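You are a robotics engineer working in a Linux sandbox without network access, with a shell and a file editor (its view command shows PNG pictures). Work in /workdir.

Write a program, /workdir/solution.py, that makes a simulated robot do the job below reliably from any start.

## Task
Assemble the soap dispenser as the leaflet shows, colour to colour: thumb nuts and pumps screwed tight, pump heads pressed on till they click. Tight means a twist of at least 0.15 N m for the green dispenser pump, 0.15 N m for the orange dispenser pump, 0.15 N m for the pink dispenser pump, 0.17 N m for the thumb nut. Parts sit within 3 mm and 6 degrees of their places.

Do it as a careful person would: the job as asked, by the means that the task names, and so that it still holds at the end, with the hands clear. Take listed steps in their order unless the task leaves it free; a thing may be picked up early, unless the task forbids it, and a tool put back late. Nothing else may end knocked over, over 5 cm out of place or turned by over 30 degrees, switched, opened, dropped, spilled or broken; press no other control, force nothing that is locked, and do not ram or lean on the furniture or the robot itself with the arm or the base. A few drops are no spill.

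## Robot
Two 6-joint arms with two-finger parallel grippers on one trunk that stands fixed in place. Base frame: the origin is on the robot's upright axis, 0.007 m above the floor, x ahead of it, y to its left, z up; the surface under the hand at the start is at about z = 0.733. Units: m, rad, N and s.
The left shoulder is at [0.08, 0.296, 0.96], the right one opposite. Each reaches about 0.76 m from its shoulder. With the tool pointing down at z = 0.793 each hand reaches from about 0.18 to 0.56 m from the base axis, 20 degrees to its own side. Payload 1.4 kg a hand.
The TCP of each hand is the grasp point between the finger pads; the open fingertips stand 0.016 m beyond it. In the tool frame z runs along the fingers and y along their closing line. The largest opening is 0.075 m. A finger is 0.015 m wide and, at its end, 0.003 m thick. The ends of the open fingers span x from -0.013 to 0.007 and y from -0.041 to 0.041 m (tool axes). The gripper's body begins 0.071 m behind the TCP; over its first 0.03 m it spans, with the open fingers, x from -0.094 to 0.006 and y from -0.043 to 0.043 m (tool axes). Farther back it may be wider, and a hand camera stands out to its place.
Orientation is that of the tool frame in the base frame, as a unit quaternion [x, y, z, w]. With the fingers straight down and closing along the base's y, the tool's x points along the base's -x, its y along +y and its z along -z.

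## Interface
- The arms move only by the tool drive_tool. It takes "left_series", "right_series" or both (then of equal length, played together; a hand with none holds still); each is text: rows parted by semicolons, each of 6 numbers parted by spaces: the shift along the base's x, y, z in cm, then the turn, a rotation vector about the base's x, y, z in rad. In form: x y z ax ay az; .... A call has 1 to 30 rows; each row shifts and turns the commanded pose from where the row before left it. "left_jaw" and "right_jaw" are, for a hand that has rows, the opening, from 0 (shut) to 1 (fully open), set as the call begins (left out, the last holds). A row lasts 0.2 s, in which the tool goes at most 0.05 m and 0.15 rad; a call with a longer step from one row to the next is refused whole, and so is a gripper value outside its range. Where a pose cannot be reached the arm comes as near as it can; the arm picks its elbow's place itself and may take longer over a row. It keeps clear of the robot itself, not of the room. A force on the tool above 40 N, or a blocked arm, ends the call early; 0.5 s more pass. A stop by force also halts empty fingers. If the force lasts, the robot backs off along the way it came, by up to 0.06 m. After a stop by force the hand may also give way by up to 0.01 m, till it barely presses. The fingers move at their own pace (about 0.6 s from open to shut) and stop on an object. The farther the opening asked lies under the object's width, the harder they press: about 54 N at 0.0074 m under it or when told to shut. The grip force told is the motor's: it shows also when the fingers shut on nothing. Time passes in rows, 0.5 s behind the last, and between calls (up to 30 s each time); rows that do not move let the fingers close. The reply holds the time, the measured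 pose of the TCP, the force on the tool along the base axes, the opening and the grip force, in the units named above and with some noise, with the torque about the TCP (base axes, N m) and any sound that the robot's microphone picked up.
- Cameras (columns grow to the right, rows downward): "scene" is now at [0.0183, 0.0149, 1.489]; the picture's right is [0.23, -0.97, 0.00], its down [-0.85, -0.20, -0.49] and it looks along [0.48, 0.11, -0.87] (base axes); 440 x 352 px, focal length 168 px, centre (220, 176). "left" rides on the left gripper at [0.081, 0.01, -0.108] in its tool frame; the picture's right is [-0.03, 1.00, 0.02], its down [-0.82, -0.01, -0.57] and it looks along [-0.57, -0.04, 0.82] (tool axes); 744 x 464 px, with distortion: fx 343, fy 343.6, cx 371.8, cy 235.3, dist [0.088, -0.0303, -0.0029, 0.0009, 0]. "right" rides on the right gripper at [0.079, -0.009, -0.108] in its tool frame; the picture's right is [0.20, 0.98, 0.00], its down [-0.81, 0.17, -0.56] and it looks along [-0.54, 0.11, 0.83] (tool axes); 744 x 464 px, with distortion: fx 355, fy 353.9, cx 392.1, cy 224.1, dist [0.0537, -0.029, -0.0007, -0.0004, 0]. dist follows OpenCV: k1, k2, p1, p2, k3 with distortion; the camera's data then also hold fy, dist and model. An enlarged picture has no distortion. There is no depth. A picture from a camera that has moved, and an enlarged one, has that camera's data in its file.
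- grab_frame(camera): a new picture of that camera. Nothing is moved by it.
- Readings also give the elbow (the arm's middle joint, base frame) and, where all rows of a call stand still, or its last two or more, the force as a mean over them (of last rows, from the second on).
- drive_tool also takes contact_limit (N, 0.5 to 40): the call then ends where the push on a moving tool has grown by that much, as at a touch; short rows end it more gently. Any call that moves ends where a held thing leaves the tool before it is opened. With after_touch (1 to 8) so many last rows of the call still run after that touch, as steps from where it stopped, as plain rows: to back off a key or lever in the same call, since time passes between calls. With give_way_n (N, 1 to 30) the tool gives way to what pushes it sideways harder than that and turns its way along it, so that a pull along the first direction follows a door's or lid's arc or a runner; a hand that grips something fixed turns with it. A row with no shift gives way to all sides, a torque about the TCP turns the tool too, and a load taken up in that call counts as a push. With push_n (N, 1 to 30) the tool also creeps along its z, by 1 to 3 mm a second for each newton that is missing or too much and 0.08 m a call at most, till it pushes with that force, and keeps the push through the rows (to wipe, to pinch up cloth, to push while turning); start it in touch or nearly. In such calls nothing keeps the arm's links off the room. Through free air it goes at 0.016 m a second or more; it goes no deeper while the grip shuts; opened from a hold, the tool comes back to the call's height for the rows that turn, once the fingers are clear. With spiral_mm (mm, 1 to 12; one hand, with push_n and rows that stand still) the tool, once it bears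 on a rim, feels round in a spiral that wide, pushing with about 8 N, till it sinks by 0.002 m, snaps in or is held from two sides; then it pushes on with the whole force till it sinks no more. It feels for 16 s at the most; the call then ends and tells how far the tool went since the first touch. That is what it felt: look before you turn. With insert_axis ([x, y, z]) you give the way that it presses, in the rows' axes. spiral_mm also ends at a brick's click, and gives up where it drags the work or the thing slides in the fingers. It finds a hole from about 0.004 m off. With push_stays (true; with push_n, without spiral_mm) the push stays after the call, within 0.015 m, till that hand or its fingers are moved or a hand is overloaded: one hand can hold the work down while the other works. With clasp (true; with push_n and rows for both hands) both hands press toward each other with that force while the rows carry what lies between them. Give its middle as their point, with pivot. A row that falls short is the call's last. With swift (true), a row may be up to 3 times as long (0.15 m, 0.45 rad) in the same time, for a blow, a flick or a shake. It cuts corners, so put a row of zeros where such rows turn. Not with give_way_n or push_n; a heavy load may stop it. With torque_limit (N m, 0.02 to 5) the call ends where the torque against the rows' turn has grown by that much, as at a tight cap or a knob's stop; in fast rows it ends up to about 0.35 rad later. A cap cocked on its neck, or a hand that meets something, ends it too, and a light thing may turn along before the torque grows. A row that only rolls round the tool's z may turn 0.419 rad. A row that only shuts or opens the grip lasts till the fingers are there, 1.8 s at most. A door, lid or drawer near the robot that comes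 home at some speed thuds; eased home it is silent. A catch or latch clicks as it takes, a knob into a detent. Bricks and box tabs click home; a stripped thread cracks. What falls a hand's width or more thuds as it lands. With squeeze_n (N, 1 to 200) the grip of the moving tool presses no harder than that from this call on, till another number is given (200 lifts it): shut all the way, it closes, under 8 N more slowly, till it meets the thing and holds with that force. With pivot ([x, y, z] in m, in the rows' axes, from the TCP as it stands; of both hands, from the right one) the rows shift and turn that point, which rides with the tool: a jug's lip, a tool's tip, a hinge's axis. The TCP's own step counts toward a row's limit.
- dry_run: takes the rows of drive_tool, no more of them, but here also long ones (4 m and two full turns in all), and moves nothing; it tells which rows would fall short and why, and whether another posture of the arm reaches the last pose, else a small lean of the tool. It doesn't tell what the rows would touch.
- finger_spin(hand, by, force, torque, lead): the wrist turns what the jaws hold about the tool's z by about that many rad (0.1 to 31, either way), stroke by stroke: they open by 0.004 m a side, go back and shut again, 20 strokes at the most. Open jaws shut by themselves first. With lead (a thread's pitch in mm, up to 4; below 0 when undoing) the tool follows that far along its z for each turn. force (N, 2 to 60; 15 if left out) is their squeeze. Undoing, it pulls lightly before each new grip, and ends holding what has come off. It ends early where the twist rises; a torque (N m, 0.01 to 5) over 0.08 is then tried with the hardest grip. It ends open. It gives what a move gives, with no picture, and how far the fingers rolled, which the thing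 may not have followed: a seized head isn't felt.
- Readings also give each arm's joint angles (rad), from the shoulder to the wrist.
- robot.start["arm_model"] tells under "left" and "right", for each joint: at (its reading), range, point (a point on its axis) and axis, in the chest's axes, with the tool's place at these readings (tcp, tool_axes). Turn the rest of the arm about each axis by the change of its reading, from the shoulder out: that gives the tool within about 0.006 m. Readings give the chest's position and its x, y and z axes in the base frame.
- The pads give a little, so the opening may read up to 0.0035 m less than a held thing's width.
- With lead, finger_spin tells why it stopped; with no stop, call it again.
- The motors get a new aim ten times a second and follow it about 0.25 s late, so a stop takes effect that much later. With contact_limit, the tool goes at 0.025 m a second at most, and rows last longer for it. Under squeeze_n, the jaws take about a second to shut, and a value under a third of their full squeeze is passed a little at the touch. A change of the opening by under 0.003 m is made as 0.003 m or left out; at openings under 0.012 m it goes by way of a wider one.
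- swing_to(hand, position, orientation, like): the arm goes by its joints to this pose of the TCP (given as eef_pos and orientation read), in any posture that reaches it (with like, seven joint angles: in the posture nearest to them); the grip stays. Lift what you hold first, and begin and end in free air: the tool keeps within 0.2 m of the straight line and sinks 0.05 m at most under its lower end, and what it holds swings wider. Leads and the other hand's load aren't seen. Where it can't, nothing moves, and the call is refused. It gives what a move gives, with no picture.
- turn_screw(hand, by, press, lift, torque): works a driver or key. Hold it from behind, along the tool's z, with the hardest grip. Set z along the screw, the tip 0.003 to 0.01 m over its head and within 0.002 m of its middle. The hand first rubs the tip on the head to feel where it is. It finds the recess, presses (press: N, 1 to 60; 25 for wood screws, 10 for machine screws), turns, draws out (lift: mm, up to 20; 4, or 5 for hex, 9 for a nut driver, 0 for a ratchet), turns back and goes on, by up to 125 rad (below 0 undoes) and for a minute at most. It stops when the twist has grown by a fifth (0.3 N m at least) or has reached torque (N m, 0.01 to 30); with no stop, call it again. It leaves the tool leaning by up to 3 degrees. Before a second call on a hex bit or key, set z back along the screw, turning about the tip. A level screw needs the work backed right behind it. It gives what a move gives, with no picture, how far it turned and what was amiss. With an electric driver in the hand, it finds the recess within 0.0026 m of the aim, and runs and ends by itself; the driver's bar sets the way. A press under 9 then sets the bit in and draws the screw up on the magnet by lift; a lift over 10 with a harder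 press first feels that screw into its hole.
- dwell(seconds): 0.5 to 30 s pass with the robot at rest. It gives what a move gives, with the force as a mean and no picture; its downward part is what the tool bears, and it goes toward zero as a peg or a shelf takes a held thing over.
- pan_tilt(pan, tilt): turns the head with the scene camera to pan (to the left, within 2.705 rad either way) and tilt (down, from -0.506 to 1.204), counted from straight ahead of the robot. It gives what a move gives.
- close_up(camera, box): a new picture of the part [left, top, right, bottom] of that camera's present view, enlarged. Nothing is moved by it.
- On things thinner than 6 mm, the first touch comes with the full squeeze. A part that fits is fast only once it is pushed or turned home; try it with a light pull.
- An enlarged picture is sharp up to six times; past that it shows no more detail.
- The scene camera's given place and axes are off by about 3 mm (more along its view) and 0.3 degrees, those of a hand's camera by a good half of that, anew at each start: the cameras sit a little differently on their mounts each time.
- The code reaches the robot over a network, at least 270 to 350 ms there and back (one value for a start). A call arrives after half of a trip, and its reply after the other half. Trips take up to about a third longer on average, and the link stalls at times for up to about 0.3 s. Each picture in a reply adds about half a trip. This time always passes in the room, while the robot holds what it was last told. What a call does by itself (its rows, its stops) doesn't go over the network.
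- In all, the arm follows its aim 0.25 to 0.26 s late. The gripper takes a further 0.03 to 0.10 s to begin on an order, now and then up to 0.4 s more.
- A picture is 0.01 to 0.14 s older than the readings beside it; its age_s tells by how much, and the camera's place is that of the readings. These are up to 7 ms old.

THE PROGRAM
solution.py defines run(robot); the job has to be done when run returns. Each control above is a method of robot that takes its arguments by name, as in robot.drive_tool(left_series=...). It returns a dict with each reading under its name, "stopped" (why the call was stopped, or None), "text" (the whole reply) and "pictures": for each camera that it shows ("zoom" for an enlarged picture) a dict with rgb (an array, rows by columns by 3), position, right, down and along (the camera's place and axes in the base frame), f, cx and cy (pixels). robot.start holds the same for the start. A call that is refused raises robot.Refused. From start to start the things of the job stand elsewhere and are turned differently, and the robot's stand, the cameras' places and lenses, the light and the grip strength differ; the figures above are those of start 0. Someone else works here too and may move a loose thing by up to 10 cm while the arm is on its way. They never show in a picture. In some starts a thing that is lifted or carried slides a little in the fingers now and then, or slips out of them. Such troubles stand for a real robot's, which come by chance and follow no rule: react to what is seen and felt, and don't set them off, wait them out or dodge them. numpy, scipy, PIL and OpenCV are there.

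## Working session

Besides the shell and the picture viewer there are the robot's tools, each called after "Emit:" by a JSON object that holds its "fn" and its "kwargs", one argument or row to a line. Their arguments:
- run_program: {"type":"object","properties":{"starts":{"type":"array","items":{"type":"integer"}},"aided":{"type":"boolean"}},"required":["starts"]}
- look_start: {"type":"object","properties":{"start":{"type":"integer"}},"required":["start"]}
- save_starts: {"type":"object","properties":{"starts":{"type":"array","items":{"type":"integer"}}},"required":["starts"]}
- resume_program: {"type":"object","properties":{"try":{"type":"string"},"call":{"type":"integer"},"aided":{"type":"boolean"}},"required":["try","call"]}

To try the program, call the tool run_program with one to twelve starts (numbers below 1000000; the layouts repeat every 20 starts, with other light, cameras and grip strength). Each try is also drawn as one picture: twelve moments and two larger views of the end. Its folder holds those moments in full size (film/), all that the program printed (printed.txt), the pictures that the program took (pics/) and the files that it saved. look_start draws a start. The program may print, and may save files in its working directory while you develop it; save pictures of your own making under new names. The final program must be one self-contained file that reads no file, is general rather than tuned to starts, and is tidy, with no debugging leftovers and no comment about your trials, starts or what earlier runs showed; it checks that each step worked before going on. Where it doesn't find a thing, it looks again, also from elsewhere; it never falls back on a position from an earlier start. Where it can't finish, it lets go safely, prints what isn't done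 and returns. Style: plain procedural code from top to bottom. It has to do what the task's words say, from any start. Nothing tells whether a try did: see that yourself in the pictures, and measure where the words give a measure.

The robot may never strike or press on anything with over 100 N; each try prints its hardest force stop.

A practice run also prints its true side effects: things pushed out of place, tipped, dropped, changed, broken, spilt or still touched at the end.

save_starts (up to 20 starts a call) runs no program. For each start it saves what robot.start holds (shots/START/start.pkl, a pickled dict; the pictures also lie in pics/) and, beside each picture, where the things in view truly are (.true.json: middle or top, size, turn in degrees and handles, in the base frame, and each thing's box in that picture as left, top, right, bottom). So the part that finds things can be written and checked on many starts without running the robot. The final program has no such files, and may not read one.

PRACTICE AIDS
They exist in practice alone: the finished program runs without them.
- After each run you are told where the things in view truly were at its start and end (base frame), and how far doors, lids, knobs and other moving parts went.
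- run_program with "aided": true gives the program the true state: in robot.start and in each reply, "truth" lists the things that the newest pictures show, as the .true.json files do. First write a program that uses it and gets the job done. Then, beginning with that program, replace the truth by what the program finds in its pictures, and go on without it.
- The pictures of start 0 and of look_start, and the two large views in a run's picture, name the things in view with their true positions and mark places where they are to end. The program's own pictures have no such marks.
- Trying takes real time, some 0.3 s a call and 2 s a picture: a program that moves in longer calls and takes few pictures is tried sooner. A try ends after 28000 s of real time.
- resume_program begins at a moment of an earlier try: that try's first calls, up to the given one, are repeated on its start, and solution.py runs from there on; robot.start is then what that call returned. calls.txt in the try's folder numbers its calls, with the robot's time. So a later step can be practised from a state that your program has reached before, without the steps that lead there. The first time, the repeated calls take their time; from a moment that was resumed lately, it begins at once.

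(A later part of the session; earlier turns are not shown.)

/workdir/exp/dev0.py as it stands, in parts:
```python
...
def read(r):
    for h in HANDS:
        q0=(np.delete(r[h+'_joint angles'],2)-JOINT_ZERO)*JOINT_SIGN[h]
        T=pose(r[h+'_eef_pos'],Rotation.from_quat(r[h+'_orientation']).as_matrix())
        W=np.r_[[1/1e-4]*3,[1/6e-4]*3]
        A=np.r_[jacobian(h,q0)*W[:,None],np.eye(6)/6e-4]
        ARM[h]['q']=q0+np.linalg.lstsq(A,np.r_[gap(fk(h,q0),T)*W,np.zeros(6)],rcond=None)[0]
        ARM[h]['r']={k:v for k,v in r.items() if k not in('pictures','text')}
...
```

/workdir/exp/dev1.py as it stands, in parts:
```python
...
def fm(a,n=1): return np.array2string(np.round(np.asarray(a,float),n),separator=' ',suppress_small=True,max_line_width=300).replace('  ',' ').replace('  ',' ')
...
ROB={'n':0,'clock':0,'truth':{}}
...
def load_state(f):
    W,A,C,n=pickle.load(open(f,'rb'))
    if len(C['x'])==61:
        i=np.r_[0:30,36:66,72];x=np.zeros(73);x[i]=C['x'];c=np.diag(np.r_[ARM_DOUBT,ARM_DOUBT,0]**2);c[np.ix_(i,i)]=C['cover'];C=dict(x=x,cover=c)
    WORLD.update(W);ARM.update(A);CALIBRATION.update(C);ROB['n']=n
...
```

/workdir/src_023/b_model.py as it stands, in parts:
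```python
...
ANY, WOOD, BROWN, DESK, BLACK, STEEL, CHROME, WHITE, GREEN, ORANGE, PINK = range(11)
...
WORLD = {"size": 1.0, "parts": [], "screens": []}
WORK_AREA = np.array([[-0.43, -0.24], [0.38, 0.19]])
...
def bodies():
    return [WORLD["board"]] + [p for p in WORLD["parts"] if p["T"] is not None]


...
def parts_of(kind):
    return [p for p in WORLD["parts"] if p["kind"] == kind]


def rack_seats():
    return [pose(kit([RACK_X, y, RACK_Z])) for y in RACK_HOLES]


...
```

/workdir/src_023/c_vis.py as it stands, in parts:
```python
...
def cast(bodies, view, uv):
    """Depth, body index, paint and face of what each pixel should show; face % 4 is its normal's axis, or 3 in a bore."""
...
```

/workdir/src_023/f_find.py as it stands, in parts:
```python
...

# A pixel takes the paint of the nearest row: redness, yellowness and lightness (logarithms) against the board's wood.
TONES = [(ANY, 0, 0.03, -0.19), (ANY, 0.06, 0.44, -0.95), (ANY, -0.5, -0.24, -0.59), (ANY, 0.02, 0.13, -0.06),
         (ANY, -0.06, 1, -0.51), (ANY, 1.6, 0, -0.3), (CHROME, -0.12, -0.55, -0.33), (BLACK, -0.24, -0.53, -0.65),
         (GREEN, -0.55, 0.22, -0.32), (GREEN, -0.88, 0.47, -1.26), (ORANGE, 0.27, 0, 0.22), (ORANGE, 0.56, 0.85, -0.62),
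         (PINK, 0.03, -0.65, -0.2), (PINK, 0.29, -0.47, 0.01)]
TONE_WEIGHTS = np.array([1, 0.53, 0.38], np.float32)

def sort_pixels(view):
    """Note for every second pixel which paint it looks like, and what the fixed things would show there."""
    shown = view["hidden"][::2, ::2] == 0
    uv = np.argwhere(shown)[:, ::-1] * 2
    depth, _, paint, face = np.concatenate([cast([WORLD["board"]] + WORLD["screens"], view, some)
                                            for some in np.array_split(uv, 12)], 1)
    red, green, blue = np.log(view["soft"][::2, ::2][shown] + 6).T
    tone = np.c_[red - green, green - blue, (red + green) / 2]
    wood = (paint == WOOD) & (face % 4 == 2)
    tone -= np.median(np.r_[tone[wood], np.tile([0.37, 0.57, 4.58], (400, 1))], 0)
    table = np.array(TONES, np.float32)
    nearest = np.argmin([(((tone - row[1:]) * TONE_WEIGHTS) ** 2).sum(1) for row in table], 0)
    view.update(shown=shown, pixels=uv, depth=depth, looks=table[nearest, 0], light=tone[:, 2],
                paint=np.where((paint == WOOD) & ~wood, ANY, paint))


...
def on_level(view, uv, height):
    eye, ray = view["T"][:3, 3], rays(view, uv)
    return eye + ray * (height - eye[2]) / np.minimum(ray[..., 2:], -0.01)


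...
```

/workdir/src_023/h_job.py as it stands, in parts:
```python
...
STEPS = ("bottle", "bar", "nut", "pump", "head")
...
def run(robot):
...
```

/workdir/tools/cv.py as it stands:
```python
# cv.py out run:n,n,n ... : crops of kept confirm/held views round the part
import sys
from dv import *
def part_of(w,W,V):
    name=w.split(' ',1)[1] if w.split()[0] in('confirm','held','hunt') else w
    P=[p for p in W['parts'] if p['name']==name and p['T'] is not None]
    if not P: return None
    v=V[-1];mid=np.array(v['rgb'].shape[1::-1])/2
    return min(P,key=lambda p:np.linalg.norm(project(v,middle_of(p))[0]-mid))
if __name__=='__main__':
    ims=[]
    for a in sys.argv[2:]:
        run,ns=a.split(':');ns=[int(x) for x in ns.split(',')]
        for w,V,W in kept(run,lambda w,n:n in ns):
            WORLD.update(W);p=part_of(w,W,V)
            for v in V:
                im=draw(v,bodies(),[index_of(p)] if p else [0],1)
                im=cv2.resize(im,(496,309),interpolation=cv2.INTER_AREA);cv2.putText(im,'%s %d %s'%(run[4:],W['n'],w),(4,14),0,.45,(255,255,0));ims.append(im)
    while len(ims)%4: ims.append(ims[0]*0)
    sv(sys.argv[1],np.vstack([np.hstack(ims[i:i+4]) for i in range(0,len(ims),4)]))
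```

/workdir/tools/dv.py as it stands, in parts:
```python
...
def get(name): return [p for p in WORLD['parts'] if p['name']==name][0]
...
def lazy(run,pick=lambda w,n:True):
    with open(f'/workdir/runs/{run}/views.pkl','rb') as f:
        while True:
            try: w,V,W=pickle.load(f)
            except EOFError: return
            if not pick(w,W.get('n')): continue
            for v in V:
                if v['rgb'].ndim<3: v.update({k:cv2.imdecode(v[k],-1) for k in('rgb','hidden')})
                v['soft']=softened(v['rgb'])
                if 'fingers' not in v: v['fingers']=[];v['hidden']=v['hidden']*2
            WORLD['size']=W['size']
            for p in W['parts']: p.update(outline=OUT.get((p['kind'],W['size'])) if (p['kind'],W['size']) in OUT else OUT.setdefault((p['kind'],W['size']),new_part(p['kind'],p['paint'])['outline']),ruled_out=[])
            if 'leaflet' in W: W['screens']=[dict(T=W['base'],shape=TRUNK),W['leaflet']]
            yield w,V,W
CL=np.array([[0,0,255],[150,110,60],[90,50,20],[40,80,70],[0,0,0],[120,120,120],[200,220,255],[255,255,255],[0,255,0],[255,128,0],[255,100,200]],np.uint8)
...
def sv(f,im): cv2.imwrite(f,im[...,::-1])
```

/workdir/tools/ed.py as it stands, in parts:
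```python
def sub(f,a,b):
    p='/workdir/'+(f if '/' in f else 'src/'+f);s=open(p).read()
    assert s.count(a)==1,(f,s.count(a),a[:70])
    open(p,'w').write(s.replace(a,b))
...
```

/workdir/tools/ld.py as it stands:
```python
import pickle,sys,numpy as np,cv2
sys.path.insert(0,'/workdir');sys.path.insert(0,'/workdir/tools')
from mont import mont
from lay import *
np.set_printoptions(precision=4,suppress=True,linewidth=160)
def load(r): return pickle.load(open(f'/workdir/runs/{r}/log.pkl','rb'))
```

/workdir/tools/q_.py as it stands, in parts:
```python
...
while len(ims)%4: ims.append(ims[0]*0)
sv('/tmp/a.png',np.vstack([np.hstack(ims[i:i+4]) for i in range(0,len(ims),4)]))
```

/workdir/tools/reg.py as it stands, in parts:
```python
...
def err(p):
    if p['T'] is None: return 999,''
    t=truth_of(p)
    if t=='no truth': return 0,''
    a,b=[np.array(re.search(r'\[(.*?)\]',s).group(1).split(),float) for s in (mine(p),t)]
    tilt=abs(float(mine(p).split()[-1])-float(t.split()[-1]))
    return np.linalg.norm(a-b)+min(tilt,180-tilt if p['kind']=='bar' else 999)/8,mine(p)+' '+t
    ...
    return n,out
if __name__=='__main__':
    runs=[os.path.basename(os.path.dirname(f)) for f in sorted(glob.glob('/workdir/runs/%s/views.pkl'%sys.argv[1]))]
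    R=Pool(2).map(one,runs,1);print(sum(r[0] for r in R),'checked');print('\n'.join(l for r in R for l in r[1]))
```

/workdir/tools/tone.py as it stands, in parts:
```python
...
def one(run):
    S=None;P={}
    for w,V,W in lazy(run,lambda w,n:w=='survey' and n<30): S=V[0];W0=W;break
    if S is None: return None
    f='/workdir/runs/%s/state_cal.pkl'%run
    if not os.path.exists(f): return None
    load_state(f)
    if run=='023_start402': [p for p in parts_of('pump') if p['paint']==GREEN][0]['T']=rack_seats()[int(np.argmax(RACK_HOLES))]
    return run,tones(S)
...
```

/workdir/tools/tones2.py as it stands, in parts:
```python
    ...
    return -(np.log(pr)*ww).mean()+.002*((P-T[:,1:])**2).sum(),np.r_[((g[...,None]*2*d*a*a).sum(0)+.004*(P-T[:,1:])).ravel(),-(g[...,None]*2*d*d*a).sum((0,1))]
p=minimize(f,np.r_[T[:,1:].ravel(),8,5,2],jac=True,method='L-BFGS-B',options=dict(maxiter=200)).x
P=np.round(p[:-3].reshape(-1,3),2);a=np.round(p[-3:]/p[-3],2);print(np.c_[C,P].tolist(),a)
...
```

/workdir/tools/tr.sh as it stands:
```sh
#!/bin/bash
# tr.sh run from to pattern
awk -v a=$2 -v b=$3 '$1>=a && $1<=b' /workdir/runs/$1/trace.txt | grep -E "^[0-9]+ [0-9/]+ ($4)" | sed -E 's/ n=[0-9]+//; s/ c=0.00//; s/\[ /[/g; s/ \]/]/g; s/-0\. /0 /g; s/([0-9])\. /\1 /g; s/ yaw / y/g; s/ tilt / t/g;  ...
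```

```bash
cd /workdir/tools && cat > tones3.py <<'EOF'
# dataset of tones: run, camera(0 head,1 hand), label, background, tone(3), desk median(3), core flag
import dv,sys,re,os
from dv import *
from multiprocessing import Pool
from reg import err
def sample(v,good,rng):
    shown=v['hidden'][::2,::2]==0;uv=np.argwhere(shown)[:,::-1]*2
    B=bodies();d,who,paint,face=np.concatenate([cast(B+WORLD['screens'],v,s) for s in np.array_split(uv,12)],1)
    d0,who0,bg,f0=np.concatenate([cast(B[:1]+WORLD['screens'],v,s) for s in np.array_split(uv,12)],1)
    r,g,b=np.log(v['soft'][::2,::2][shown]+6).T;t=np.c_[r-g,g-b,(r+g)/2];wood=(bg==WOOD)&(f0%4==2)
    t-=np.median(np.r_[t[wood],np.tile([0.37,0.57,4.58],(400,1))],0)
    desk=np.median(np.r_[t[bg==DESK],np.tile([-.52,-.36,-.3],(400,1))],0)
    def core(m,k=3):
        M=np.zeros(shown.shape,np.uint8);M[shown]=m;return cv2.erode(M,np.ones((k,k)))[shown]>0
    rows=[]
    def add(m,label,kind,n):
        i=rng.permutation(np.flatnonzero(m))[:n]
        if len(i): rows.append(np.c_[np.full(len(i),label),np.full(len(i),kind),bg[i],t[i],np.tile(desk,(len(i),1)),face[i]%4])
    free=core((who<=0)|(who>=len(B)),9)
    for pt in (WOOD,BROWN,DESK): add(core((who==0)&(paint==pt))&free,pt,-1,400)
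    add(core((who==0)&(paint==WOOD))&~free&core((who==0),5),WOOD,-2,200)
    add(core((who==0)&(paint==DESK))&~free&core((who==0),5),DESK,-2,200)
    P=on_level(v,uv,0);inside=((P[:,:2]>WORK_AREA[0]-.03)&(P[:,:2]<WORK_AREA[1]+.03)).all(1)
    for i,p in enumerate(B[1:],1):
        if good(p):
            m=(who==i)&(paint==p['paint'])
            if p['kind']=='nut': m&=face%4==2
            add(core(m),p['paint'],STEPS.index(p['kind']),120)
    return np.concatenate(rows) if rows else np.zeros((0,10))
def one(run):
    rng=np.random.default_rng(0);out=[];seen=set()
    f='/workdir/runs/%s/state_cal.pkl'%run
    def pick(w,n):
        if w in seen or not(w=='survey' and (n or 0)<30 or w.startswith('confirm') or w=='final'): return False
        seen.add(w);return True
    for w,V,W in lazy(run,pick):
        if w=='survey':
            if not os.path.exists(f): continue
            load_state(f)
            if run=='023_start402': [p for p in parts_of('pump') if p['paint']==GREEN][0]['T']=rack_seats()[2]
        else: WORLD.update(W)
        ROB['truth']=W['truth']
        R=sample(V[0],lambda p:err(p)[0]<4,rng)
        out.append(np.c_[np.full(len(R),int(run[9:])),np.full(len(R),w not in('survey','final')),R])
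    return np.concatenate(out) if out else np.zeros((0,12))
if __name__=='__main__':
    runs=[os.path.basename(os.path.dirname(f)) for f in sorted(glob.glob('/workdir/runs/%s/views.pkl'%sys.argv[1]))]
    R=np.concatenate(Pool(2).map(one,runs,1)).astype(np.float32);np.save(sys.argv[2],R);print(R.shape)
EOF
time python3 tones3.py '019_*' /tmp/t19.npy; time python3 tones3.py '02[0-3]_*' /tmp/t2x.npy
```

```text
(146070, 12)
(503306, 12)
real	0m10.522s
user	0m17.857s
sys	0m1.989s

real	0m37.252s
user	1m3.908s
sys	0m7.108s
```

```bash
cd /workdir/tools && cat > tones4.py <<'EOF'
from dv import *
D=np.r_[np.load('/tmp/t19.npy'),np.load('/tmp/t2x.npy')]
run,cam,lab,kind,bg=D[:,:5].T.astype(int);X=D[:,5:8];desk=D[:,8:11];face=D[:,11]
N='ANY WOOD BROWN DESK BLACK STEEL CHROME WHITE GREEN ORANGE PINK'.split()
def report(R,worst=True):
  for c in (0,1):
    for l in np.unique(lab):
        m=(cam==c)&(lab==l);want=0 if l<4 else l
        G=[(np.mean(R[m&(run==r)&(kind==k)]==want),r,k) for r in np.unique(run) for k in np.unique(kind[m]) if (m&(run==r)&(kind==k)).sum()>25]
        G.sort()
        print(c,N[l],fm(np.median(X[m],0),2),{N[k]:round(float((R[m]==k).mean()),3) for k in np.unique(R[m]) if (R[m]==k).mean()>.004},' '.join('%.2f@%d/%d'%g for g in G[:4]))
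def cls(T,w,X=X):
    T=np.array(T,np.float32);return T[np.argmin([(((X-r[1:])*w)**2).sum(1) for r in T],0),0].astype(int)
if __name__=='__main__':
    report(cls(TONES,TONE_WEIGHTS))
    ims=[]
    for c in (0,1):
      row=[]
      for ax in (1,2):
        im=np.full((480,640,3),255,np.uint8)
        i=np.random.permutation(np.flatnonzero((cam==c)&((lab>3)|(np.random.rand(len(lab))<.25))))[:40000]
        u=((X[i,0]+1.5)/2.6*640).astype(int).clip(0,639);v=(480-((X[i,ax]+1.2)/2.6*480 if ax==1 else (X[i,ax]+2.4)/3.6*480)).astype(int).clip(0,479)
        C=CL.copy();C[CHROME]=[0,120,255];im[v,u]=C[lab[i]]
        for t in TONES:
            p=(int((t[1]+1.5)/2.6*640),int(480-((t[2]+1.2)/2.6*480 if ax==1 else (t[3]+2.4)/3.6*480)));cv2.circle(im,p,6,CL[t[0]].tolist(),-1);cv2.circle(im,p,6,(255,0,0),1)
        row.append(im)
      ims.append(np.hstack(row))
    sv('/tmp/a.png',np.vstack(ims))
EOF
python3 tones4.py
```

```text
0 WOOD [ 0.01 0.01 -0.04] {'ANY': 0.983, 'BLACK': 0.011} 0.75@315/-2 0.88@315/-1 0.91@208/-1 0.91@203/-1
0 BROWN [ 0.09 -0. -0.3 ] {'ANY': 0.988, 'BLACK': 0.008} 0.91@204/-1 0.94@210/-1 0.95@215/-1 0.95@209/-1
0 DESK [-0.51 -0.34 -0.37] {'ANY': 0.989, 'BLACK': 0.008} 0.92@105/-2 0.92@114/-2 0.94@118/-2 0.95@306/-2
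0 BLACK [-0.2 -0.35 -1.12] {'ANY': 0.029, 'BLACK': 0.968} 0.92@405/1 0.93@309/1 0.93@401/1 0.95@414/1
0 CHROME [-0.26 -0.36 0.09] {'ANY': 0.019, 'BLACK': 0.031, 'CHROME': 0.949} 0.61@114/2 0.74@406/2 0.83@401/2 0.84@102/2
0 GREEN [-0.92 0.08 -0.32] {'ANY': 0.026, 'GREEN': 0.973} 0.73@402/3 0.86@409/0 0.86@309/4 0.86@303/0
0 ORANGE [0.36 0.35 0.12] {'ANY': 0.04, 'ORANGE': 0.958} 0.39@206/4 0.64@310/4 0.75@109/3 0.78@405/3
0 PINK [ 0.24 -0.55 0.18] {'PINK': 0.993} 0.90@217/0 0.91@204/4 0.94@401/3 0.95@317/0
1 WOOD [0. 0.01 0.01] {'ANY': 0.973, 'BLACK': 0.014, 'ORANGE': 0.007} 0.76@209/-2 0.85@315/-2 0.86@217/-1 0.86@209/-1
1 BROWN [ 0.1 -0. -0.45] {'ANY': 0.955, 'BLACK': 0.02, 'CHROME': 0.005, 'ORANGE': 0.004, 'PINK': 0.015} 0.67@209/-1 0.70@204/-1 0.83@402/-1 0.85@210/-1
1 DESK [-0.5 -0.32 -0.31] {'ANY': 0.966, 'BLACK': 0.017, 'CHROME': 0.009, 'GREEN': 0.007} 0.80@315/-2 0.87@118/-2 0.88@112/-2 0.89@315/-1
1 BLACK [-0.2 -0.36 -1.07] {'ANY': 0.058, 'BLACK': 0.843, 'CHROME': 0.095} 0.41@109/1 0.61@402/1 0.68@303/1 0.75@309/1
1 CHROME [-0.26 -0.36 0.29] {'ANY': 0.119, 'BLACK': 0.066, 'CHROME': 0.814} 0.03@402/2 0.40@102/2 0.46@406/2 0.61@306/2
1 GREEN [-0.89 0.15 -0.59] {'ANY': 0.067, 'BLACK': 0.011, 'GREEN': 0.918} 0.62@402/4 0.72@109/3 0.77@402/0 0.77@303/0
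1 ORANGE [ 0.45 0.3 -0.19] {'ANY': 0.066, 'BLACK': 0.008, 'CHROME': 0.007, 'ORANGE': 0.882, 'PINK': 0.036} 0.46@217/4 0.62@114/0 0.62@111/0 0.64@101/0
1 PINK [ 0.3 -0.51 -0.06] {'ANY': 0.015, 'CHROME': 0.009, 'ORANGE': 0.019, 'PINK': 0.953} 0.70@418/4 0.78@303/0 0.79@402/4 0.82@406/4
```

View /tmp/a.png

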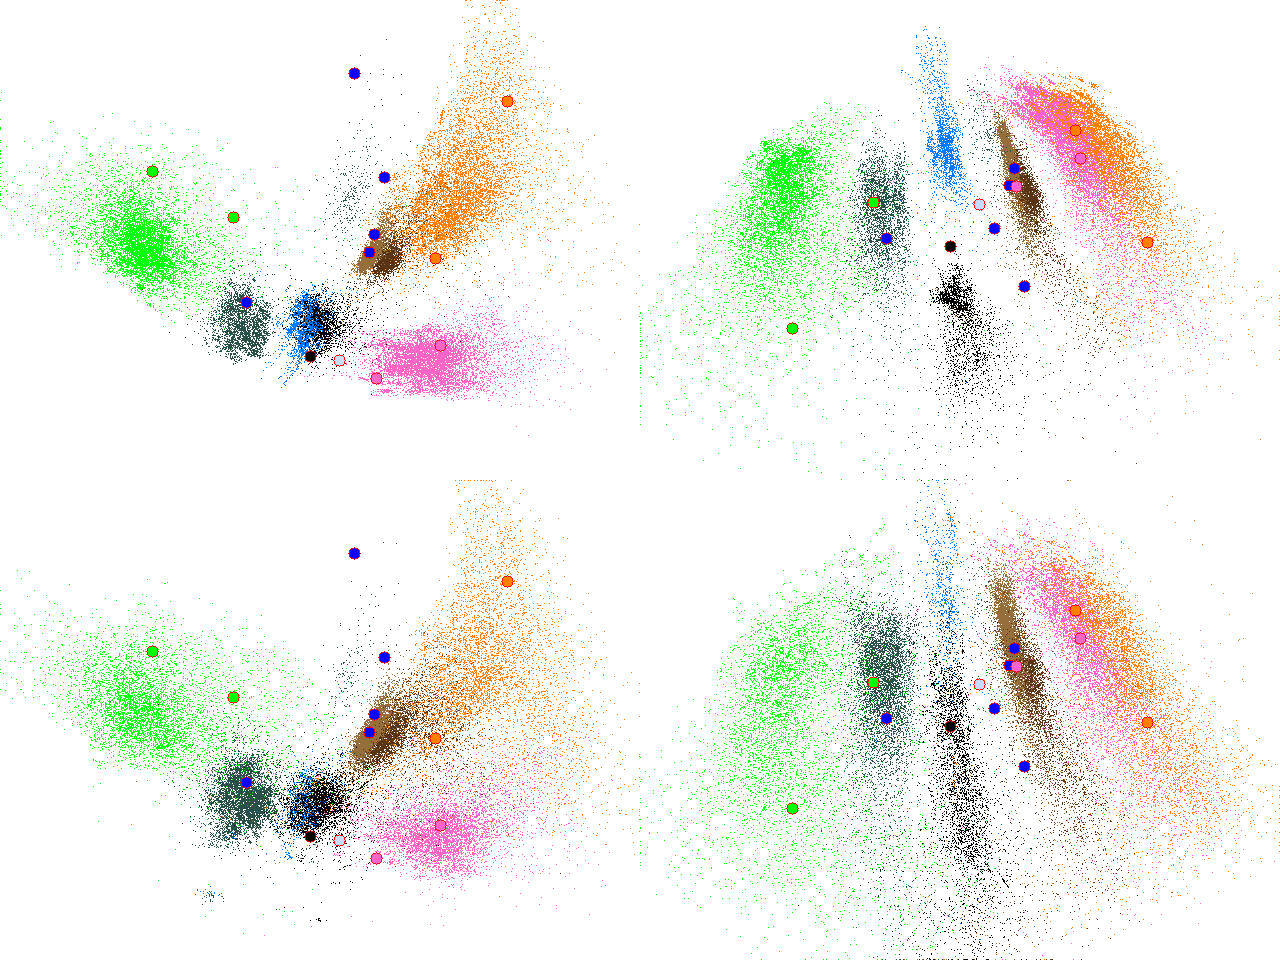

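```bash
cd /workdir/tools && cat > tones5.py <<'EOF'
from tones4 import *
import os
refs={}
for f in sorted(glob.glob('/workdir/runs/019_*/views.pkl')+glob.glob('/workdir/runs/02[0-3]_*/views.pkl')):
    r=os.path.basename(os.path.dirname(f))
    for w,V,W in lazy(r,lambda w,n:w=='survey'):
        WORLD.update(W);v=V[0]
        shown=v['hidden'][::2,::2]==0;uv=np.argwhere(shown)[:,::-1]*2
        d0,who0,b,f0=np.concatenate([cast([WORLD['board']]+WORLD['screens'],v,s) for s in np.array_split(uv,12)],1)
        R,G,B=np.log(v['soft'][::2,::2][shown]+6).T;t=np.c_[R-G,G-B,(R+G)/2];wood=np.median(t[(b==WOOD)&(f0%4==2)],0)
        refs[int(r[9:])]=dict(wood=wood,desk=np.median(t[b==DESK],0)-wood,steel=np.median(t[(b==STEEL)&(who0==0)],0)-wood,black=np.median(t[(b==BLACK)&(who0==0)],0)-wood,white=np.median(t[(b==WHITE)],0)-wood,n=[(b==k).sum() for k in (STEEL,BLACK,WHITE)])
        break
pickle.dump(refs,open('/tmp/refs.pkl','wb'))
runs=sorted(refs)
for k in ('wood','desk','steel','black','white','n'):
    A=np.array([refs[r][k] for r in runs]);print(k,fm(A.mean(0),2),fm(A.std(0),3))
for c in (0,1):
  for l in (DESK,BLACK,CHROME,GREEN,ORANGE,PINK):
    rs=[r for r in runs if ((cam==c)&(lab==l)&(run==r)).sum()>25]
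    M=np.array([np.median(X[(cam==c)&(lab==l)&(run==r)],0) for r in rs])
    print(c,N[l],'wood',fm(M.std(0),3),'raw',fm((M+[refs[r]['wood'] for r in rs]).std(0),3),*[k+fm((M-[refs[r][k] for r in rs]).std(0),3) for k in('desk','steel','black','white')])
EOF
python3 tones5.py
```

```text
wood [0.36 0.54 4.59] [0.053 0.098 0.135]
desk [-0.52 -0.35 -0.28] [0.052 0.096 0.094]
steel [-0.26 -0.34 -0.15] [0.025 0.074 0.059]
black [-0.17 -0.36 -1.66] [0.036 0.079 0.127]
white [-0.3 -0.41 0.53] [0.03 0.084 0.091]
n [ 1987.8 1779.69 31885.2 ] [ 280.339 198.021 10591.472]
0 DESK wood [0.054 0.09 0.094] raw [0.061 0.063 0.169] desk[0.003 0.006 0.031] steel[0.039 0.049 0.104] black[0.04 0.064 0.156] white[0.04 0.047 0.11 ]
0 BLACK wood [0.03 0.072 0.139] raw [0.055 0.058 0.179] desk[0.045 0.057 0.169] steel[0.024 0.027 0.141] black[0.034 0.037 0.17 ] white[0.032 0.032 0.155]
0 CHROME wood [0.03 0.085 0.097] raw [0.044 0.063 0.158] desk[0.044 0.055 0.127] steel[0.022 0.035 0.122] black[0.033 0.049 0.181] white[0.025 0.033 0.13 ]
0 GREEN wood [0.056 0.092 0.099] raw [0.063 0.077 0.16 ] desk[0.035 0.062 0.126] steel[0.045 0.052 0.075] black[0.051 0.076 0.114] white[0.042 0.061 0.117]
0 ORANGE wood [0.051 0.136 0.105] raw [0.072 0.192 0.136] desk[0.083 0.19 0.131] steel[0.053 0.179 0.106] black[0.064 0.186 0.153] white[0.058 0.182 0.149]
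0 PINK wood [0.048 0.07 0.072] raw [0.066 0.069 0.136] desk[0.076 0.068 0.106] steel[0.048 0.05 0.077] black[0.056 0.055 0.133] white[0.051 0.048 0.103]
1 DESK wood [0.054 0.095 0.155] raw [0.062 0.064 0.222] desk[0.013 0.025 0.124] steel[0.04 0.059 0.161] black[0.041 0.071 0.193] white[0.04 0.056 0.164]
1 BLACK wood [0.027 0.067 0.245] raw [0.047 0.052 0.294] desk[0.042 0.056 0.264] steel[0.023 0.026 0.253] black[0.032 0.037 0.277] white[0.028 0.035 0.283]
1 CHROME wood [0.073 0.092 0.376] raw [0.073 0.061 0.386] desk[0.073 0.056 0.384] steel[0.069 0.052 0.394] black[0.072 0.06 0.436] white[0.07 0.049 0.373]
1 GREEN wood [0.071 0.085 0.177] raw [0.077 0.084 0.217] desk[0.061 0.065 0.197] steel[0.066 0.062 0.173] black[0.071 0.08 0.194] white[0.062 0.071 0.212]
1 ORANGE wood [0.051 0.164 0.163] raw [0.08 0.21 0.2 ] desk[0.081 0.215 0.204] steel[0.055 0.204 0.166] black[0.06 0.205 0.198] white[0.063 0.206 0.192]
1 PINK wood [0.058 0.076 0.171] raw [0.079 0.078 0.208] desk[0.074 0.08 0.189] steel[0.057 0.067 0.189] black[0.058 0.07 0.217] white[0.059 0.065 0.181]
```

```bash
cd /workdir/tools && cat > tones6.py <<'EOF'
from tones4 import *
from scipy.optimize import minimize
from scipy.special import softmax
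refs=pickle.load(open('/tmp/refs.pkl','rb'))
ok=np.isin(run,list(refs))&(run!=315)&~np.isin(run,[203,204,206,208,209,210,215,217])
O=np.zeros((len(X),11,3),np.float32)
for r in refs: O[run==r,DESK]=refs[r]['desk'];O[run==r,STEEL]=refs[r]['steel']
T=np.array([(0,WOOD,0,0,.1),(0,WOOD,.1,0,-.4),(0,WOOD,.2,.1,-1.2),(0,WOOD,-.1,.5,0),(0,WOOD,0,1,-.5),(0,DESK,0,0,0),(0,DESK,0,0,-.7),
 (CHROME,STEEL,0,0,.4),(BLACK,STEEL,.06,0,-.9),(GREEN,STEEL,-.6,.4,-.1),(GREEN,STEEL,-.6,.45,-1.1),(ORANGE,WOOD,.35,.3,.2),(ORANGE,WOOD,.6,.4,-.7),(PINK,STEEL,.45,-.2,.4),(PINK,STEEL,.65,-.15,-.6)])
Z=np.where(lab<4,0,lab);rng=np.random.default_rng(0)
idx=np.concatenate([rng.choice(np.flatnonzero(ok&(cam==c)&(lab==l)),n) for c in(0,1) for l,n in((WOOD,14000),(BROWN,7000),(DESK,12000),(BLACK,5000),(CHROME,6000),(GREEN,6000),(ORANGE,6000),(PINK,6000))])
x=(X[idx]+rng.normal(size=(len(idx),3))*[.02,.035,.08])[:,None]-O[idx][:,T[:,1].astype(int)];M=T[:,0]==Z[idx,None]
lam=.004
def f(p):
    P=p[:-3].reshape(-1,3);a=p[-3:];d=x-P;s=softmax(-((d*a)**2).sum(2),1);pr=(s*M).sum(1)+.02
    g=-(s*M-s*(pr-.02)[:,None])/pr[:,None]/len(x)
    return -np.log(pr).mean()+lam*((P-T[:,2:])**2).sum(),np.r_[((g[...,None]*2*d*a*a).sum(0)+2*lam*(P-T[:,2:])).ravel(),-(g[...,None]*2*d*d*a).sum((0,1))]
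p=minimize(f,np.r_[T[:,2:].ravel(),8,5,2],jac=True,method='L-BFGS-B',options=dict(maxiter=150)).x
P=np.round(p[:-3].reshape(-1,3),2);a=np.round(p[-3:]/p[-3],2)
print(', '.join('(%s, %s, %g, %g, %g)'%(N[int(t[0])],N[int(t[1])],*r) for t,r in zip(T,P)),a)
R=T[np.argmin([(((X-O[:,int(t[1])]-r)*a)**2).sum(1) for t,r in zip(T,P)],0),0].astype(int)
report(R)
EOF
time python3 tones6.py
```

```text
(ANY, WOOD, -0.06, 0.02, 0.03), (ANY, WOOD, 0.06, 0.11, -0.24), (ANY, WOOD, 0.36, 0.05, -1.29), (ANY, WOOD, -0.13, 0.46, 0.03), (ANY, WOOD, -0.28, 1.01, -0.5), (ANY, DESK, -0.02, 0.02, -0.27), (ANY, DESK, 0.01, 0.1, -0.73), (CHROME, STEEL, 0.04, 0.2, -0.03), (BLACK, STEEL, 0.03, -0.1, -0.66), (GREEN, STEEL, -0.35, 0.45, 0.05), (GREEN, STEEL, -0.26, 0.58, -1.08), (ORANGE, WOOD, 0.2, 0.16, 0.47), (ORANGE, WOOD, 0.48, 0.07, -0.88), (PINK, STEEL, 0.33, -0.28, 0.32), (PINK, STEEL, 0.7, -0.01, -0.55) [1.   0.49 0.24]
0 WOOD [ 0.01 0.01 -0.04] {'ANY': 0.982, 'BLACK': 0.011} 0.74@315/-2 0.88@315/-1 0.91@203/-1 0.91@208/-1
0 BROWN [ 0.09 -0. -0.3 ] {'ANY': 0.987, 'BLACK': 0.008} 0.90@204/-1 0.94@210/-1 0.94@215/-1 0.95@209/-1
0 DESK [-0.51 -0.34 -0.37] {'ANY': 0.991} 0.95@419/-2 0.96@306/-2 0.96@114/-2 0.96@217/-2
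0 BLACK [-0.2 -0.35 -1.12] {'ANY': 0.022, 'BLACK': 0.974} 0.91@308/1 0.93@414/1 0.94@401/1 0.96@309/1
0 CHROME [-0.26 -0.36 0.09] {'ANY': 0.006, 'BLACK': 0.008, 'CHROME': 0.985} 0.83@114/2 0.84@102/2 0.93@414/2 0.97@401/2
0 GREEN [-0.92 0.08 -0.32] {'ANY': 0.011, 'GREEN': 0.987} 0.87@206/0 0.90@406/0 0.92@208/0 0.93@105/0
0 ORANGE [0.36 0.35 0.12] {'ANY': 0.022, 'ORANGE': 0.975} 0.82@317/0 0.85@405/0 0.88@414/0 0.88@109/3
0 PINK [ 0.24 -0.55 0.18] {'PINK': 0.994} 0.88@204/4 0.90@217/0 0.93@101/3 0.95@317/0
1 WOOD [0. 0.01 0.01] {'ANY': 0.971, 'BLACK': 0.014, 'CHROME': 0.005, 'ORANGE': 0.008} 0.77@209/-2 0.85@315/-2 0.85@217/-1 0.86@209/-1
1 BROWN [ 0.1 -0. -0.45] {'ANY': 0.95, 'BLACK': 0.022, 'CHROME': 0.006, 'ORANGE': 0.005, 'PINK': 0.016} 0.65@204/-1 0.66@209/-1 0.84@402/-1 0.86@210/-1
1 DESK [-0.5 -0.32 -0.31] {'ANY': 0.97, 'BLACK': 0.009, 'CHROME': 0.012, 'GREEN': 0.007} 0.79@111/-1 0.81@315/-2 0.90@315/-1 0.90@217/-2
1 BLACK [-0.2 -0.36 -1.07] {'ANY': 0.046, 'BLACK': 0.855, 'CHROME': 0.094} 0.35@109/1 0.67@402/1 0.70@308/1 0.70@303/1
1 CHROME [-0.26 -0.36 0.29] {'ANY': 0.08, 'BLACK': 0.032, 'CHROME': 0.887} 0.11@402/2 0.40@102/2 0.72@306/2 0.80@405/2
1 GREEN [-0.89 0.15 -0.59] {'ANY': 0.04, 'BLACK': 0.011, 'CHROME': 0.01, 'GREEN': 0.938} 0.78@206/0 0.79@109/3 0.81@105/0 0.82@306/0
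1 ORANGE [ 0.45 0.3 -0.19] {'ANY': 0.056, 'BLACK': 0.008, 'CHROME': 0.008, 'ORANGE': 0.898, 'PINK': 0.03} 0.47@217/4 0.63@111/0 0.69@101/4 0.69@109/0
1 PINK [ 0.3 -0.51 -0.06] {'ANY': 0.018, 'CHROME': 0.005, 'ORANGE': 0.034, 'PINK': 0.94} 0.62@109/0 0.64@402/4 0.67@418/4 0.69@309/0
real	0m39.553s
user	0m49.867s
sys	0m4.119s
```

```bash
cd /workdir/tools && cat ed.py kv.py && python3 - <<'EOF'
from ed import *
import re
s=open('/workdir/src/f_find.py').read()
a=s.index('# A pixel takes the paint');b=s.index('def sort_pixels')
s=s[:a]+'''# A pixel takes the paint of the nearest row: redness, yellowness and lightness (logarithms) against a fixed surface.
TONES = [(ANY, WOOD, -0.06, 0.02, 0.03), (ANY, WOOD, 0.06, 0.11, -0.24), (ANY, WOOD, 0.36, 0.05, -1.29),
         (ANY, WOOD, -0.13, 0.46, 0.03), (ANY, WOOD, -0.2, 1, -0.5), (ANY, WOOD, 1.6, 0, -0.3),
         (ANY, DESK, -0.02, 0.02, -0.27), (ANY, DESK, 0.01, 0.1, -0.73),
         (CHROME, STEEL, 0.04, 0.1, -0.03), (BLACK, STEEL, 0.03, -0.05, -0.66),
         (GREEN, STEEL, -0.35, 0.45, 0.05), (GREEN, STEEL, -0.26, 0.58, -1.08), (GREEN, STEEL, -0.7, 0.3, -0.4),
         (ORANGE, WOOD, 0.2, 0.16, 0.47), (ORANGE, WOOD, 0.48, 0.07, -0.88), (ORANGE, WOOD, 0.56, 0.85, -0.4),
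         (PINK, STEEL, 0.33, -0.28, 0.32), (PINK, STEEL, 0.7, -0.01, -0.55)]
TONE_WEIGHTS = np.array([1, 0.49, 0.24], np.float32)


'''+s[b:]
open('/workdir/src/f_find.py','w').write(s)
sub('f_find','''    table = np.array(TONES, np.float32)
    nearest = np.argmin([(((tone - row[1:]) * TONE_WEIGHTS) ** 2).sum(1) for row in table], 0)
''','''    if "tones" not in WORLD:
        WORLD["tones"] = {surface: np.median(np.r_[tone[paint == surface], np.tile(usual, (100, 1))], 0) for surface, usual
                          in ((WOOD, [0, 0, 0]), (DESK, [-0.52, -0.35, -0.28]), (STEEL, [-0.26, -0.34, -0.15]))}
    table = np.array([[row[0], *(WORLD["tones"][row[1]] + row[2:])] for row in TONES], np.float32)
    nearest = np.argmin([(((tone - row[1:]) * TONE_WEIGHTS) ** 2).sum(1) for row in table], 0)
''')
EOF
./tr.sh 023_start402 0 9999 'TROUBLE|recognised green pump' 150 | head -20
```

```text
def sub(f,a,b):
    p='/workdir/'+(f if '/' in f else 'src/'+f);s=open(p).read()
    assert s.count(a)==1,(f,s.count(a),a[:70])
    open(p,'w').write(s.replace(a,b))
def redef(f,name,new):
    import re
    p='/workdir/'+(f if '/' in f else 'src/'+f);s=open(p).read()
    m=re.search(r'^def %s\(.*?(?=^\S|\Z)'%name,s,re.S|re.M);assert m,name
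    open(p,'w').write((s[:m.start()]+(new.strip('\n')+'\n\n\n' if new else '')+s[m.end():]).rstrip('\n')+'\n')
# kv.py out run:n,n : kept views (left) with colour classes (right)
from cv import *
ims=[]
for a in sys.argv[2:]:
    run,ns=a.split(':');ns=[int(x) for x in ns.split(',')]
    for w,V,W in kept(run,lambda w,n:n in ns):
        WORLD.update(W)
        for v in V: ims.append(np.hstack([cv2.resize(gam(v['rgb']),(744,464)),cv2.resize(classes(v),(744,464),interpolation=cv2.INTER_NEAREST)]))
sv(sys.argv[1],np.vstack(ims))
11 recognised green pump (4) 0.35 0.34 [-254.1 -75.5 15.5] y-98 t90.0 | -0.01 0.18 [-281.4 -77 15.5] y81 t90.0 TRUE [227.1 25.7 50.4] y-121 t0
735 recognised green pump (0) 
737 recognised green pump (2) 1.05 0.80 [226.9 27.2 50.5] y0 t0.0 TRUE [227.1 25.7 50.4] y-121 t0
742 recognised green pump (4) 0.03 0.13 [181.5 -22.3 50.4] y0 t0.0 | -0.20 0.13 [193.6 -47.4 70.9] y-164 t90.0 TRUE [227.1 25.7 50.4] y-121 t0
744 recognised green pump (4) 0.02 0.15 [183.5 -26.4 50.4] y-0 t0.0 | -0.13 0.24 [195.1 -47 71.] y-179 t90.0 TRUE [227.1 25.7 50.4] y-121 t0
744 recognised green pump (0) 
746 recognised green pump (0) 
749 recognised green pump (0) 
753 recognised green pump (0) 
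756 recognised green pump (0) 
760 recognised green pump (3) -1.26 0.21 [-474.6 -32.9 2.6] y-9 t90.0 | -1.37 0.24 [-488.1 -37.9 2.6] y19 t90.0 TRUE [227.1 25.7 50.4] y-121 t0
763 recognised green pump (0) 
767 recognised green pump (0) 
770 recognised green pump (0) 
772 recognised green pump (0) 
775 recognised green pump (0) 
777 recognised green pump (0) 
779 recognised green pump (0) 
782 recognised green pump (0) 
782 TROUBLE green pump it isn't to be foundTraceback (most recent call last):
  File "<stdin>", line 18, in <module>
  File "/workdir/tools/ed.py", line 2, in sub
    p='/workdir/'+(f if '/' in f else 'src/'+f);s=open(p).read()
                                                  ~~~~^^^
FileNotFoundError: [Errno 2] No such file or directory: '/workdir/src/f_find'
```

```bash
cd /workdir/tools && cp /tmp/refs.pkl refs.pkl && python3 - <<'EOF'
from ed import *
sub('f_find.py','''    table = np.array(TONES, np.float32)
    nearest = np.argmin([(((tone - row[1:]) * TONE_WEIGHTS) ** 2).sum(1) for row in table], 0)
''','''    if "tones" not in WORLD:
        WORLD["tones"] = {surface: np.median(np.r_[tone[paint == surface], np.tile(usual, (100, 1))], 0) for surface, usual
                          in ((WOOD, [0, 0, 0]), (DESK, [-0.52, -0.35, -0.28]), (STEEL, [-0.26, -0.34, -0.15]))}
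    table = np.array([[row[0], *(WORLD["tones"][row[1]] + row[2:])] for row in TONES], np.float32)
    nearest = np.argmin([(((tone - row[1:]) * TONE_WEIGHTS) ** 2).sum(1) for row in table], 0)
''')
sub('tools/dv.py',"            WORLD['size']=W['size']\n","""            WORLD['size']=W['size'];r=REFS.get(int(run[9:]),dict(desk=np.array([-0.52, -0.35, -0.28]),steel=np.array([-0.26, -0.34, -0.15])));W.setdefault('tones',{WOOD:np.zeros(3),DESK:r['desk'],STEEL:r['steel']})\n""")
sub('tools/dv.py',"OUT={}\n","OUT={};REFS=pickle.load(open('/workdir/tools/refs.pkl','rb'))\n")
EOF
python3 kv.py /tmp/a.png 023_start402:11,742
```

```text
(no output)
```

View /tmp/a.png

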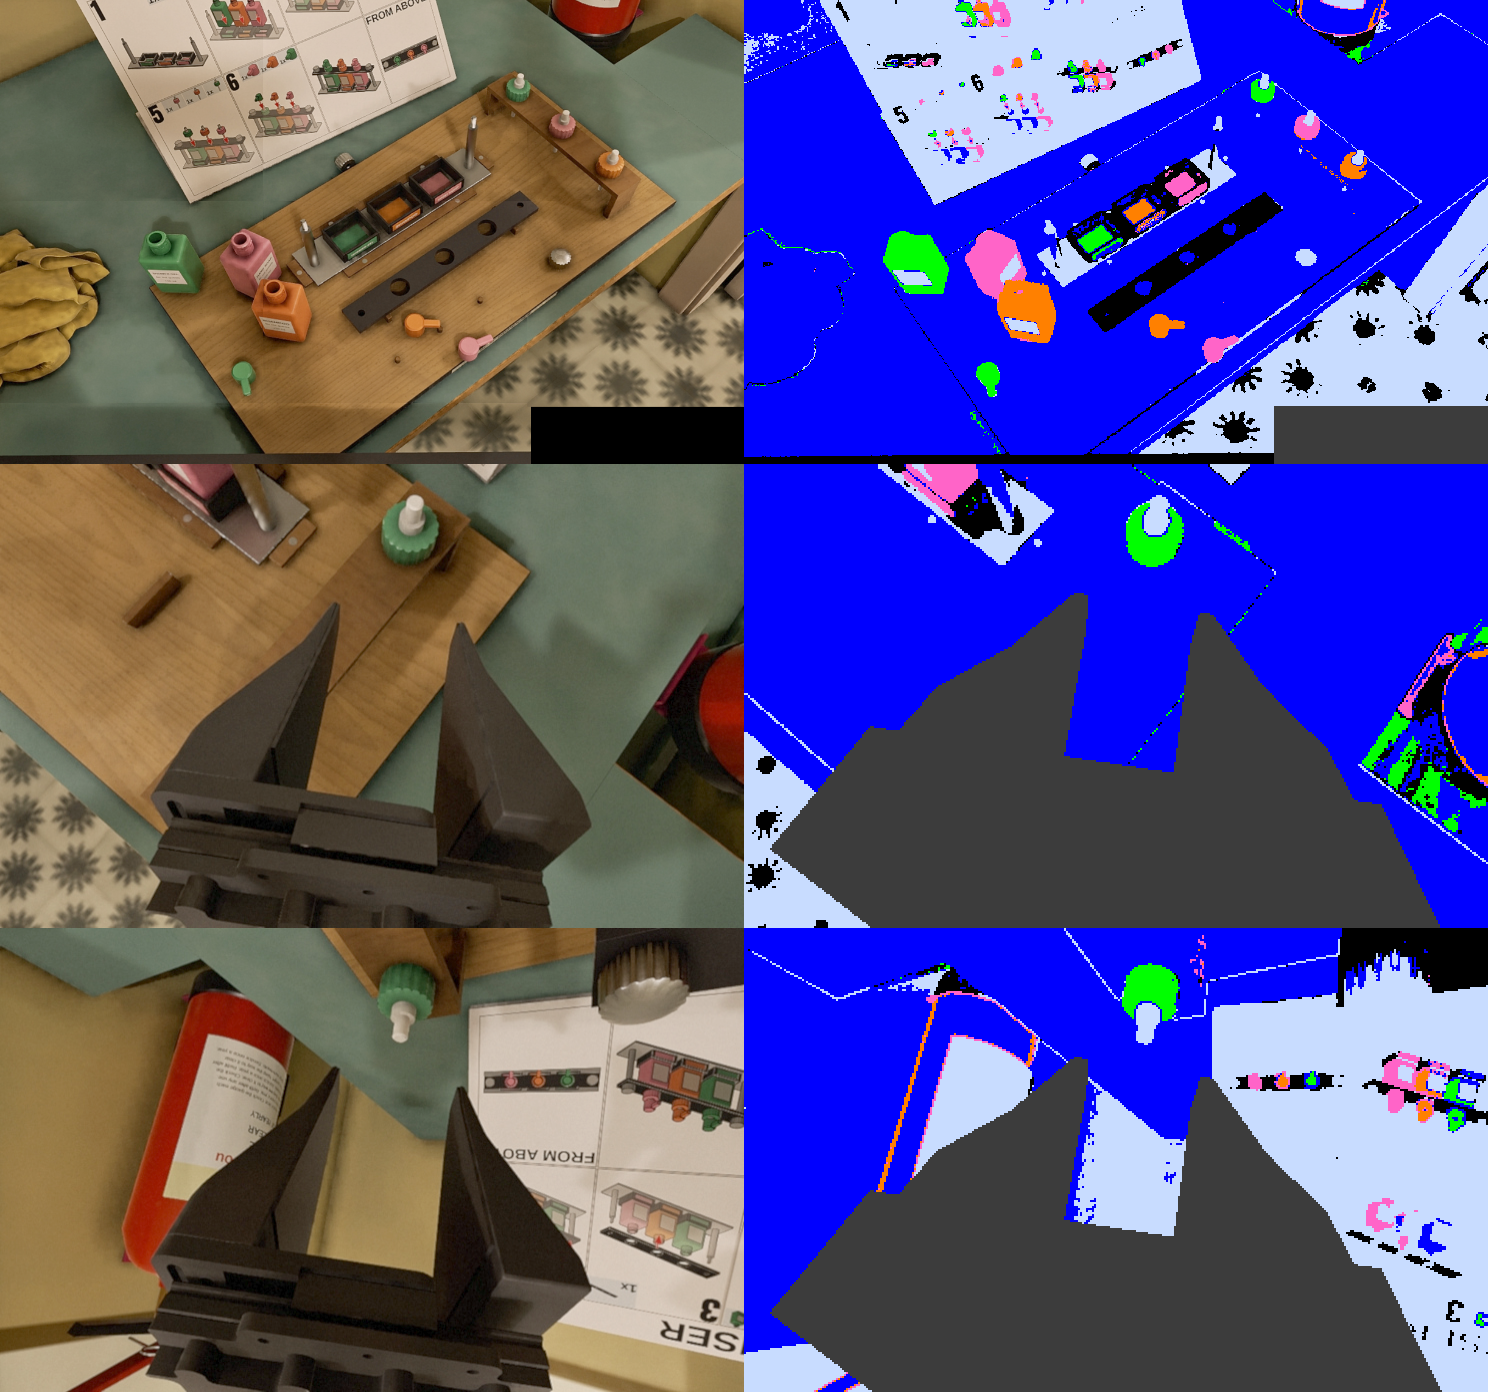

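```bash
cd /workdir/tools; time python3 reg.py '019*' | cut -c1-170; time python3 reg.py '02[23]*' | cut -c1-170
```

```text
130 checked
102 11 survey nut sure=0 [ 0.5 111.4 -3.2] yaw 0 tilt 0.0 TRUE [ -0. 110.4 -2. ] yaw 1 tilt 90
109 227 pink b pink bottle sure=0 [69.8 0.5 48.9] yaw -3 tilt 0.0 TRUE [65.3 -2.7 54. ] yaw -1 tilt 4
109 280 pink b pink bottle sure=0 [72.8 -1.3 48.8] yaw -3 tilt 0.0 TRUE [65.3 -2.7 54. ] yaw -1 tilt 4
114 9 survey nut sure=0 [51.3 99.4 0.1] yaw 70 tilt 78.7 TRUE [ 48.9 101.6 1. ] yaw -164 tilt 38
114 34 nut nut sure=0 [51.6 86.9 0.5] yaw -126 tilt 105.9 TRUE [ 48.9 101.6 1. ] yaw -164 tilt 38
256 checked
306 10 survey nut sure=0 [167.6 -93.7 6.9] yaw -0 tilt 180.0 TRUE [169. -92.4 7.9] yaw -77 tilt 0
309 11 survey nut sure=0 
309 115 nut nut sure=0 [167.4 37.1 6.7] yaw -0 tilt 180.0 TRUE [172. 35.2 7.9] yaw 16 tilt 0
309 121 nut nut sure=0 [168.6 37. 6.7] yaw 0 tilt 180.0 TRUE [172. 35.2 7.9] yaw 16 tilt 0
402 378 nut nut sure=0 
406 11 survey nut sure=0 [ 10.3 -222.5 -3.2] yaw 0 tilt 0.0 TRUE [ 11.6 -222.3 -2. ] yaw -177 tilt 90
409 11 survey nut sure=0 [170.9 42. 11.7] yaw 64 tilt 90.0 TRUE [172.3 45.7 7.9] yaw 18 tilt 0
409 127 orange orange bottle sure=0 [ 45.6 138.7 21. ] yaw -89 tilt 70.0 TRUE [ 41.5 135.1 26.6] yaw 86 tilt 67
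409 131 orange orange bottle sure=0 [ 43.8 136.1 21.1] yaw -89 tilt 76.0 TRUE [ 41.5 135.1 26.6] yaw 86 tilt 67
414 9 survey orange head sure=0 [-206. -85.8 8.6] yaw -31 tilt 90.0 TRUE [-208.5 -89.8 10. ] yaw 12 tilt 0
414 9 survey nut sure=0 [50.6 99.4 -0.6] yaw 62 tilt 90.0 TRUE [ 48.8 101.5 1. ] yaw -164 tilt 38
414 34 nut nut sure=0 [46.2 99.5 -0.7] yaw -97 tilt 90.0 TRUE [ 48.8 101.5 1. ] yaw -164 tilt 38
419 10 survey nut sure=0 [ 83.9 -175.5 -2.9] yaw -0 tilt 0.0 TRUE [ 78.6 -177.2 7. ] yaw 55 tilt 0
real	1m39.480s
user	3m10.033s
sys	0m0.799s

real	3m13.670s
user	6m14.195s
sys	0m1.670s
```

```bash
cd /workdir/tools && ./tr.sh 023_start414 0 12 'recognised (orange head|nut)' 170; ./tr.sh 023_start419 0 12 'recognised (nut)' 170; ./tr.sh 023_start402 370 385 'recognised' 170; echo; ./tr.sh 023_start409 0 200 'do |TROUBLE|SAID|sweeps' 150
```

```text
9 recognised orange head (10) 1.01 0.32 [-202.9 -83.4 8.6] y-4 t90.0 | 0.99 0.31 [-206 -85.9 8.6] y-31 t90.0 TRUE [-208.5 -89.8 10.] y12 t0
9 recognised nut (15) 0.99 0.74 [168.3 -41.6 9.] y-0 t0.0 | 0.83 0.57 [166.9 -42.9 6.5] y-0 t180.0 TRUE [167.5 -40.7 8.] y-159 t0
9 recognised nut (10) 0.80 0.52 [46.1 100.5 -0.6] y-103 t90.0 | 0.79 0.56 [45.8 90.4 11.3] y62 t90.0 TRUE [48.8 101.5 1.] y-164 t38
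10 recognised nut (8) 1.30 0.91 [83.9 -175.5 -2.9] y-0 t0.0 | 1.26 0.75 [124.4 -178.8 9.] y-0 t0.0 TRUE [78.6 -177.2 7.] y55 t0
10 recognised nut (4) 1.26 0.75 [124.4 -178.8 9.] y-0 t0.0 | 1.18 0.83 [130.4 -176.6 -2.9] y0 t0.0 TRUE [123.8 -177.9 7.] y29 t0
378 recognised nut (21) 1.28 0.78 [113 -182.4 9.7] y0 t0.0 | 0.88 0.42 [112.8 -182.5 6.9] y0 t180.0 TRUE [113.5 -181.9 8.1] y-160 t0
378 recognised nut (1) 1.30 0.78 [113.1 -182.3 9.6] y-0 t1.3 TRUE [113.5 -181.9 8.1] y-160 t0

37 sweeps -0.48 [1 -8.9 9.] [-3.5 -7.3 -40.] left 0.002 0.2 left 0.075 1.1 right 0.002 -4.1 right 0.075 -0.8
62 do nut left False lean 53.48 [-215.5 16.7 9.2] y-30 t0.0
74 SAID stopped in row 5 (left hand): the held thing left the tool; the commanded pose is now the measured one
76 TROUBLE nut stopped in row 5 (left hand): the held thing left the tool; the commanded pose is now the measured one
94 do nut left False lean 52.11 [-215.5 16.7 9.2] y-30 t0.0
131 do orange bottle left False lean 120 [-205.7 64 22.6] y135 t90.0
162 do orange bottle left True lean 80 [0 0 52.5] y180 t0.0
165 TROUBLE orange bottle it isn't where it was expected
178 do orange bottle left True lean 80 [0 0 52.5] y180 t0.0
181 TROUBLE orange bottle it isn't where it was expected
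190 do pink bottle left True lean 40 [64.9 0 52.5] y180 t0.0
```

```bash
cd /workdir/tools && ./tr.sh 023_start409 0 200 'orange bottle|put' 190 | head -40; ./tr.sh 023_start409 62 76 'held|grip|over|SAID' 190;  python3 cv.py /tmp/a.png 023_start409:11,127,165,181
```

```text
119 put [-0.3 0 -0.6][0 -0.1 0.1] F [-0.6 -0.5 3.] [0.02 0.07 0.03] dq [0 18 10 -15 9 0.] open 22.2 grip 56.9
154 put [0.4 -0.6 -1.2][-0.1 0 -0.1] F [-1.2 -0.3 0.9] [-0.02 -0.02 -0.01] dq [-3 15 12 -14 -3 3.] open 36.9 grip 57.2
73 grip 22.2 23.42
74 SAID stopped in row 5 (left hand): the held thing left the tool; the commanded pose is now the measured one
```

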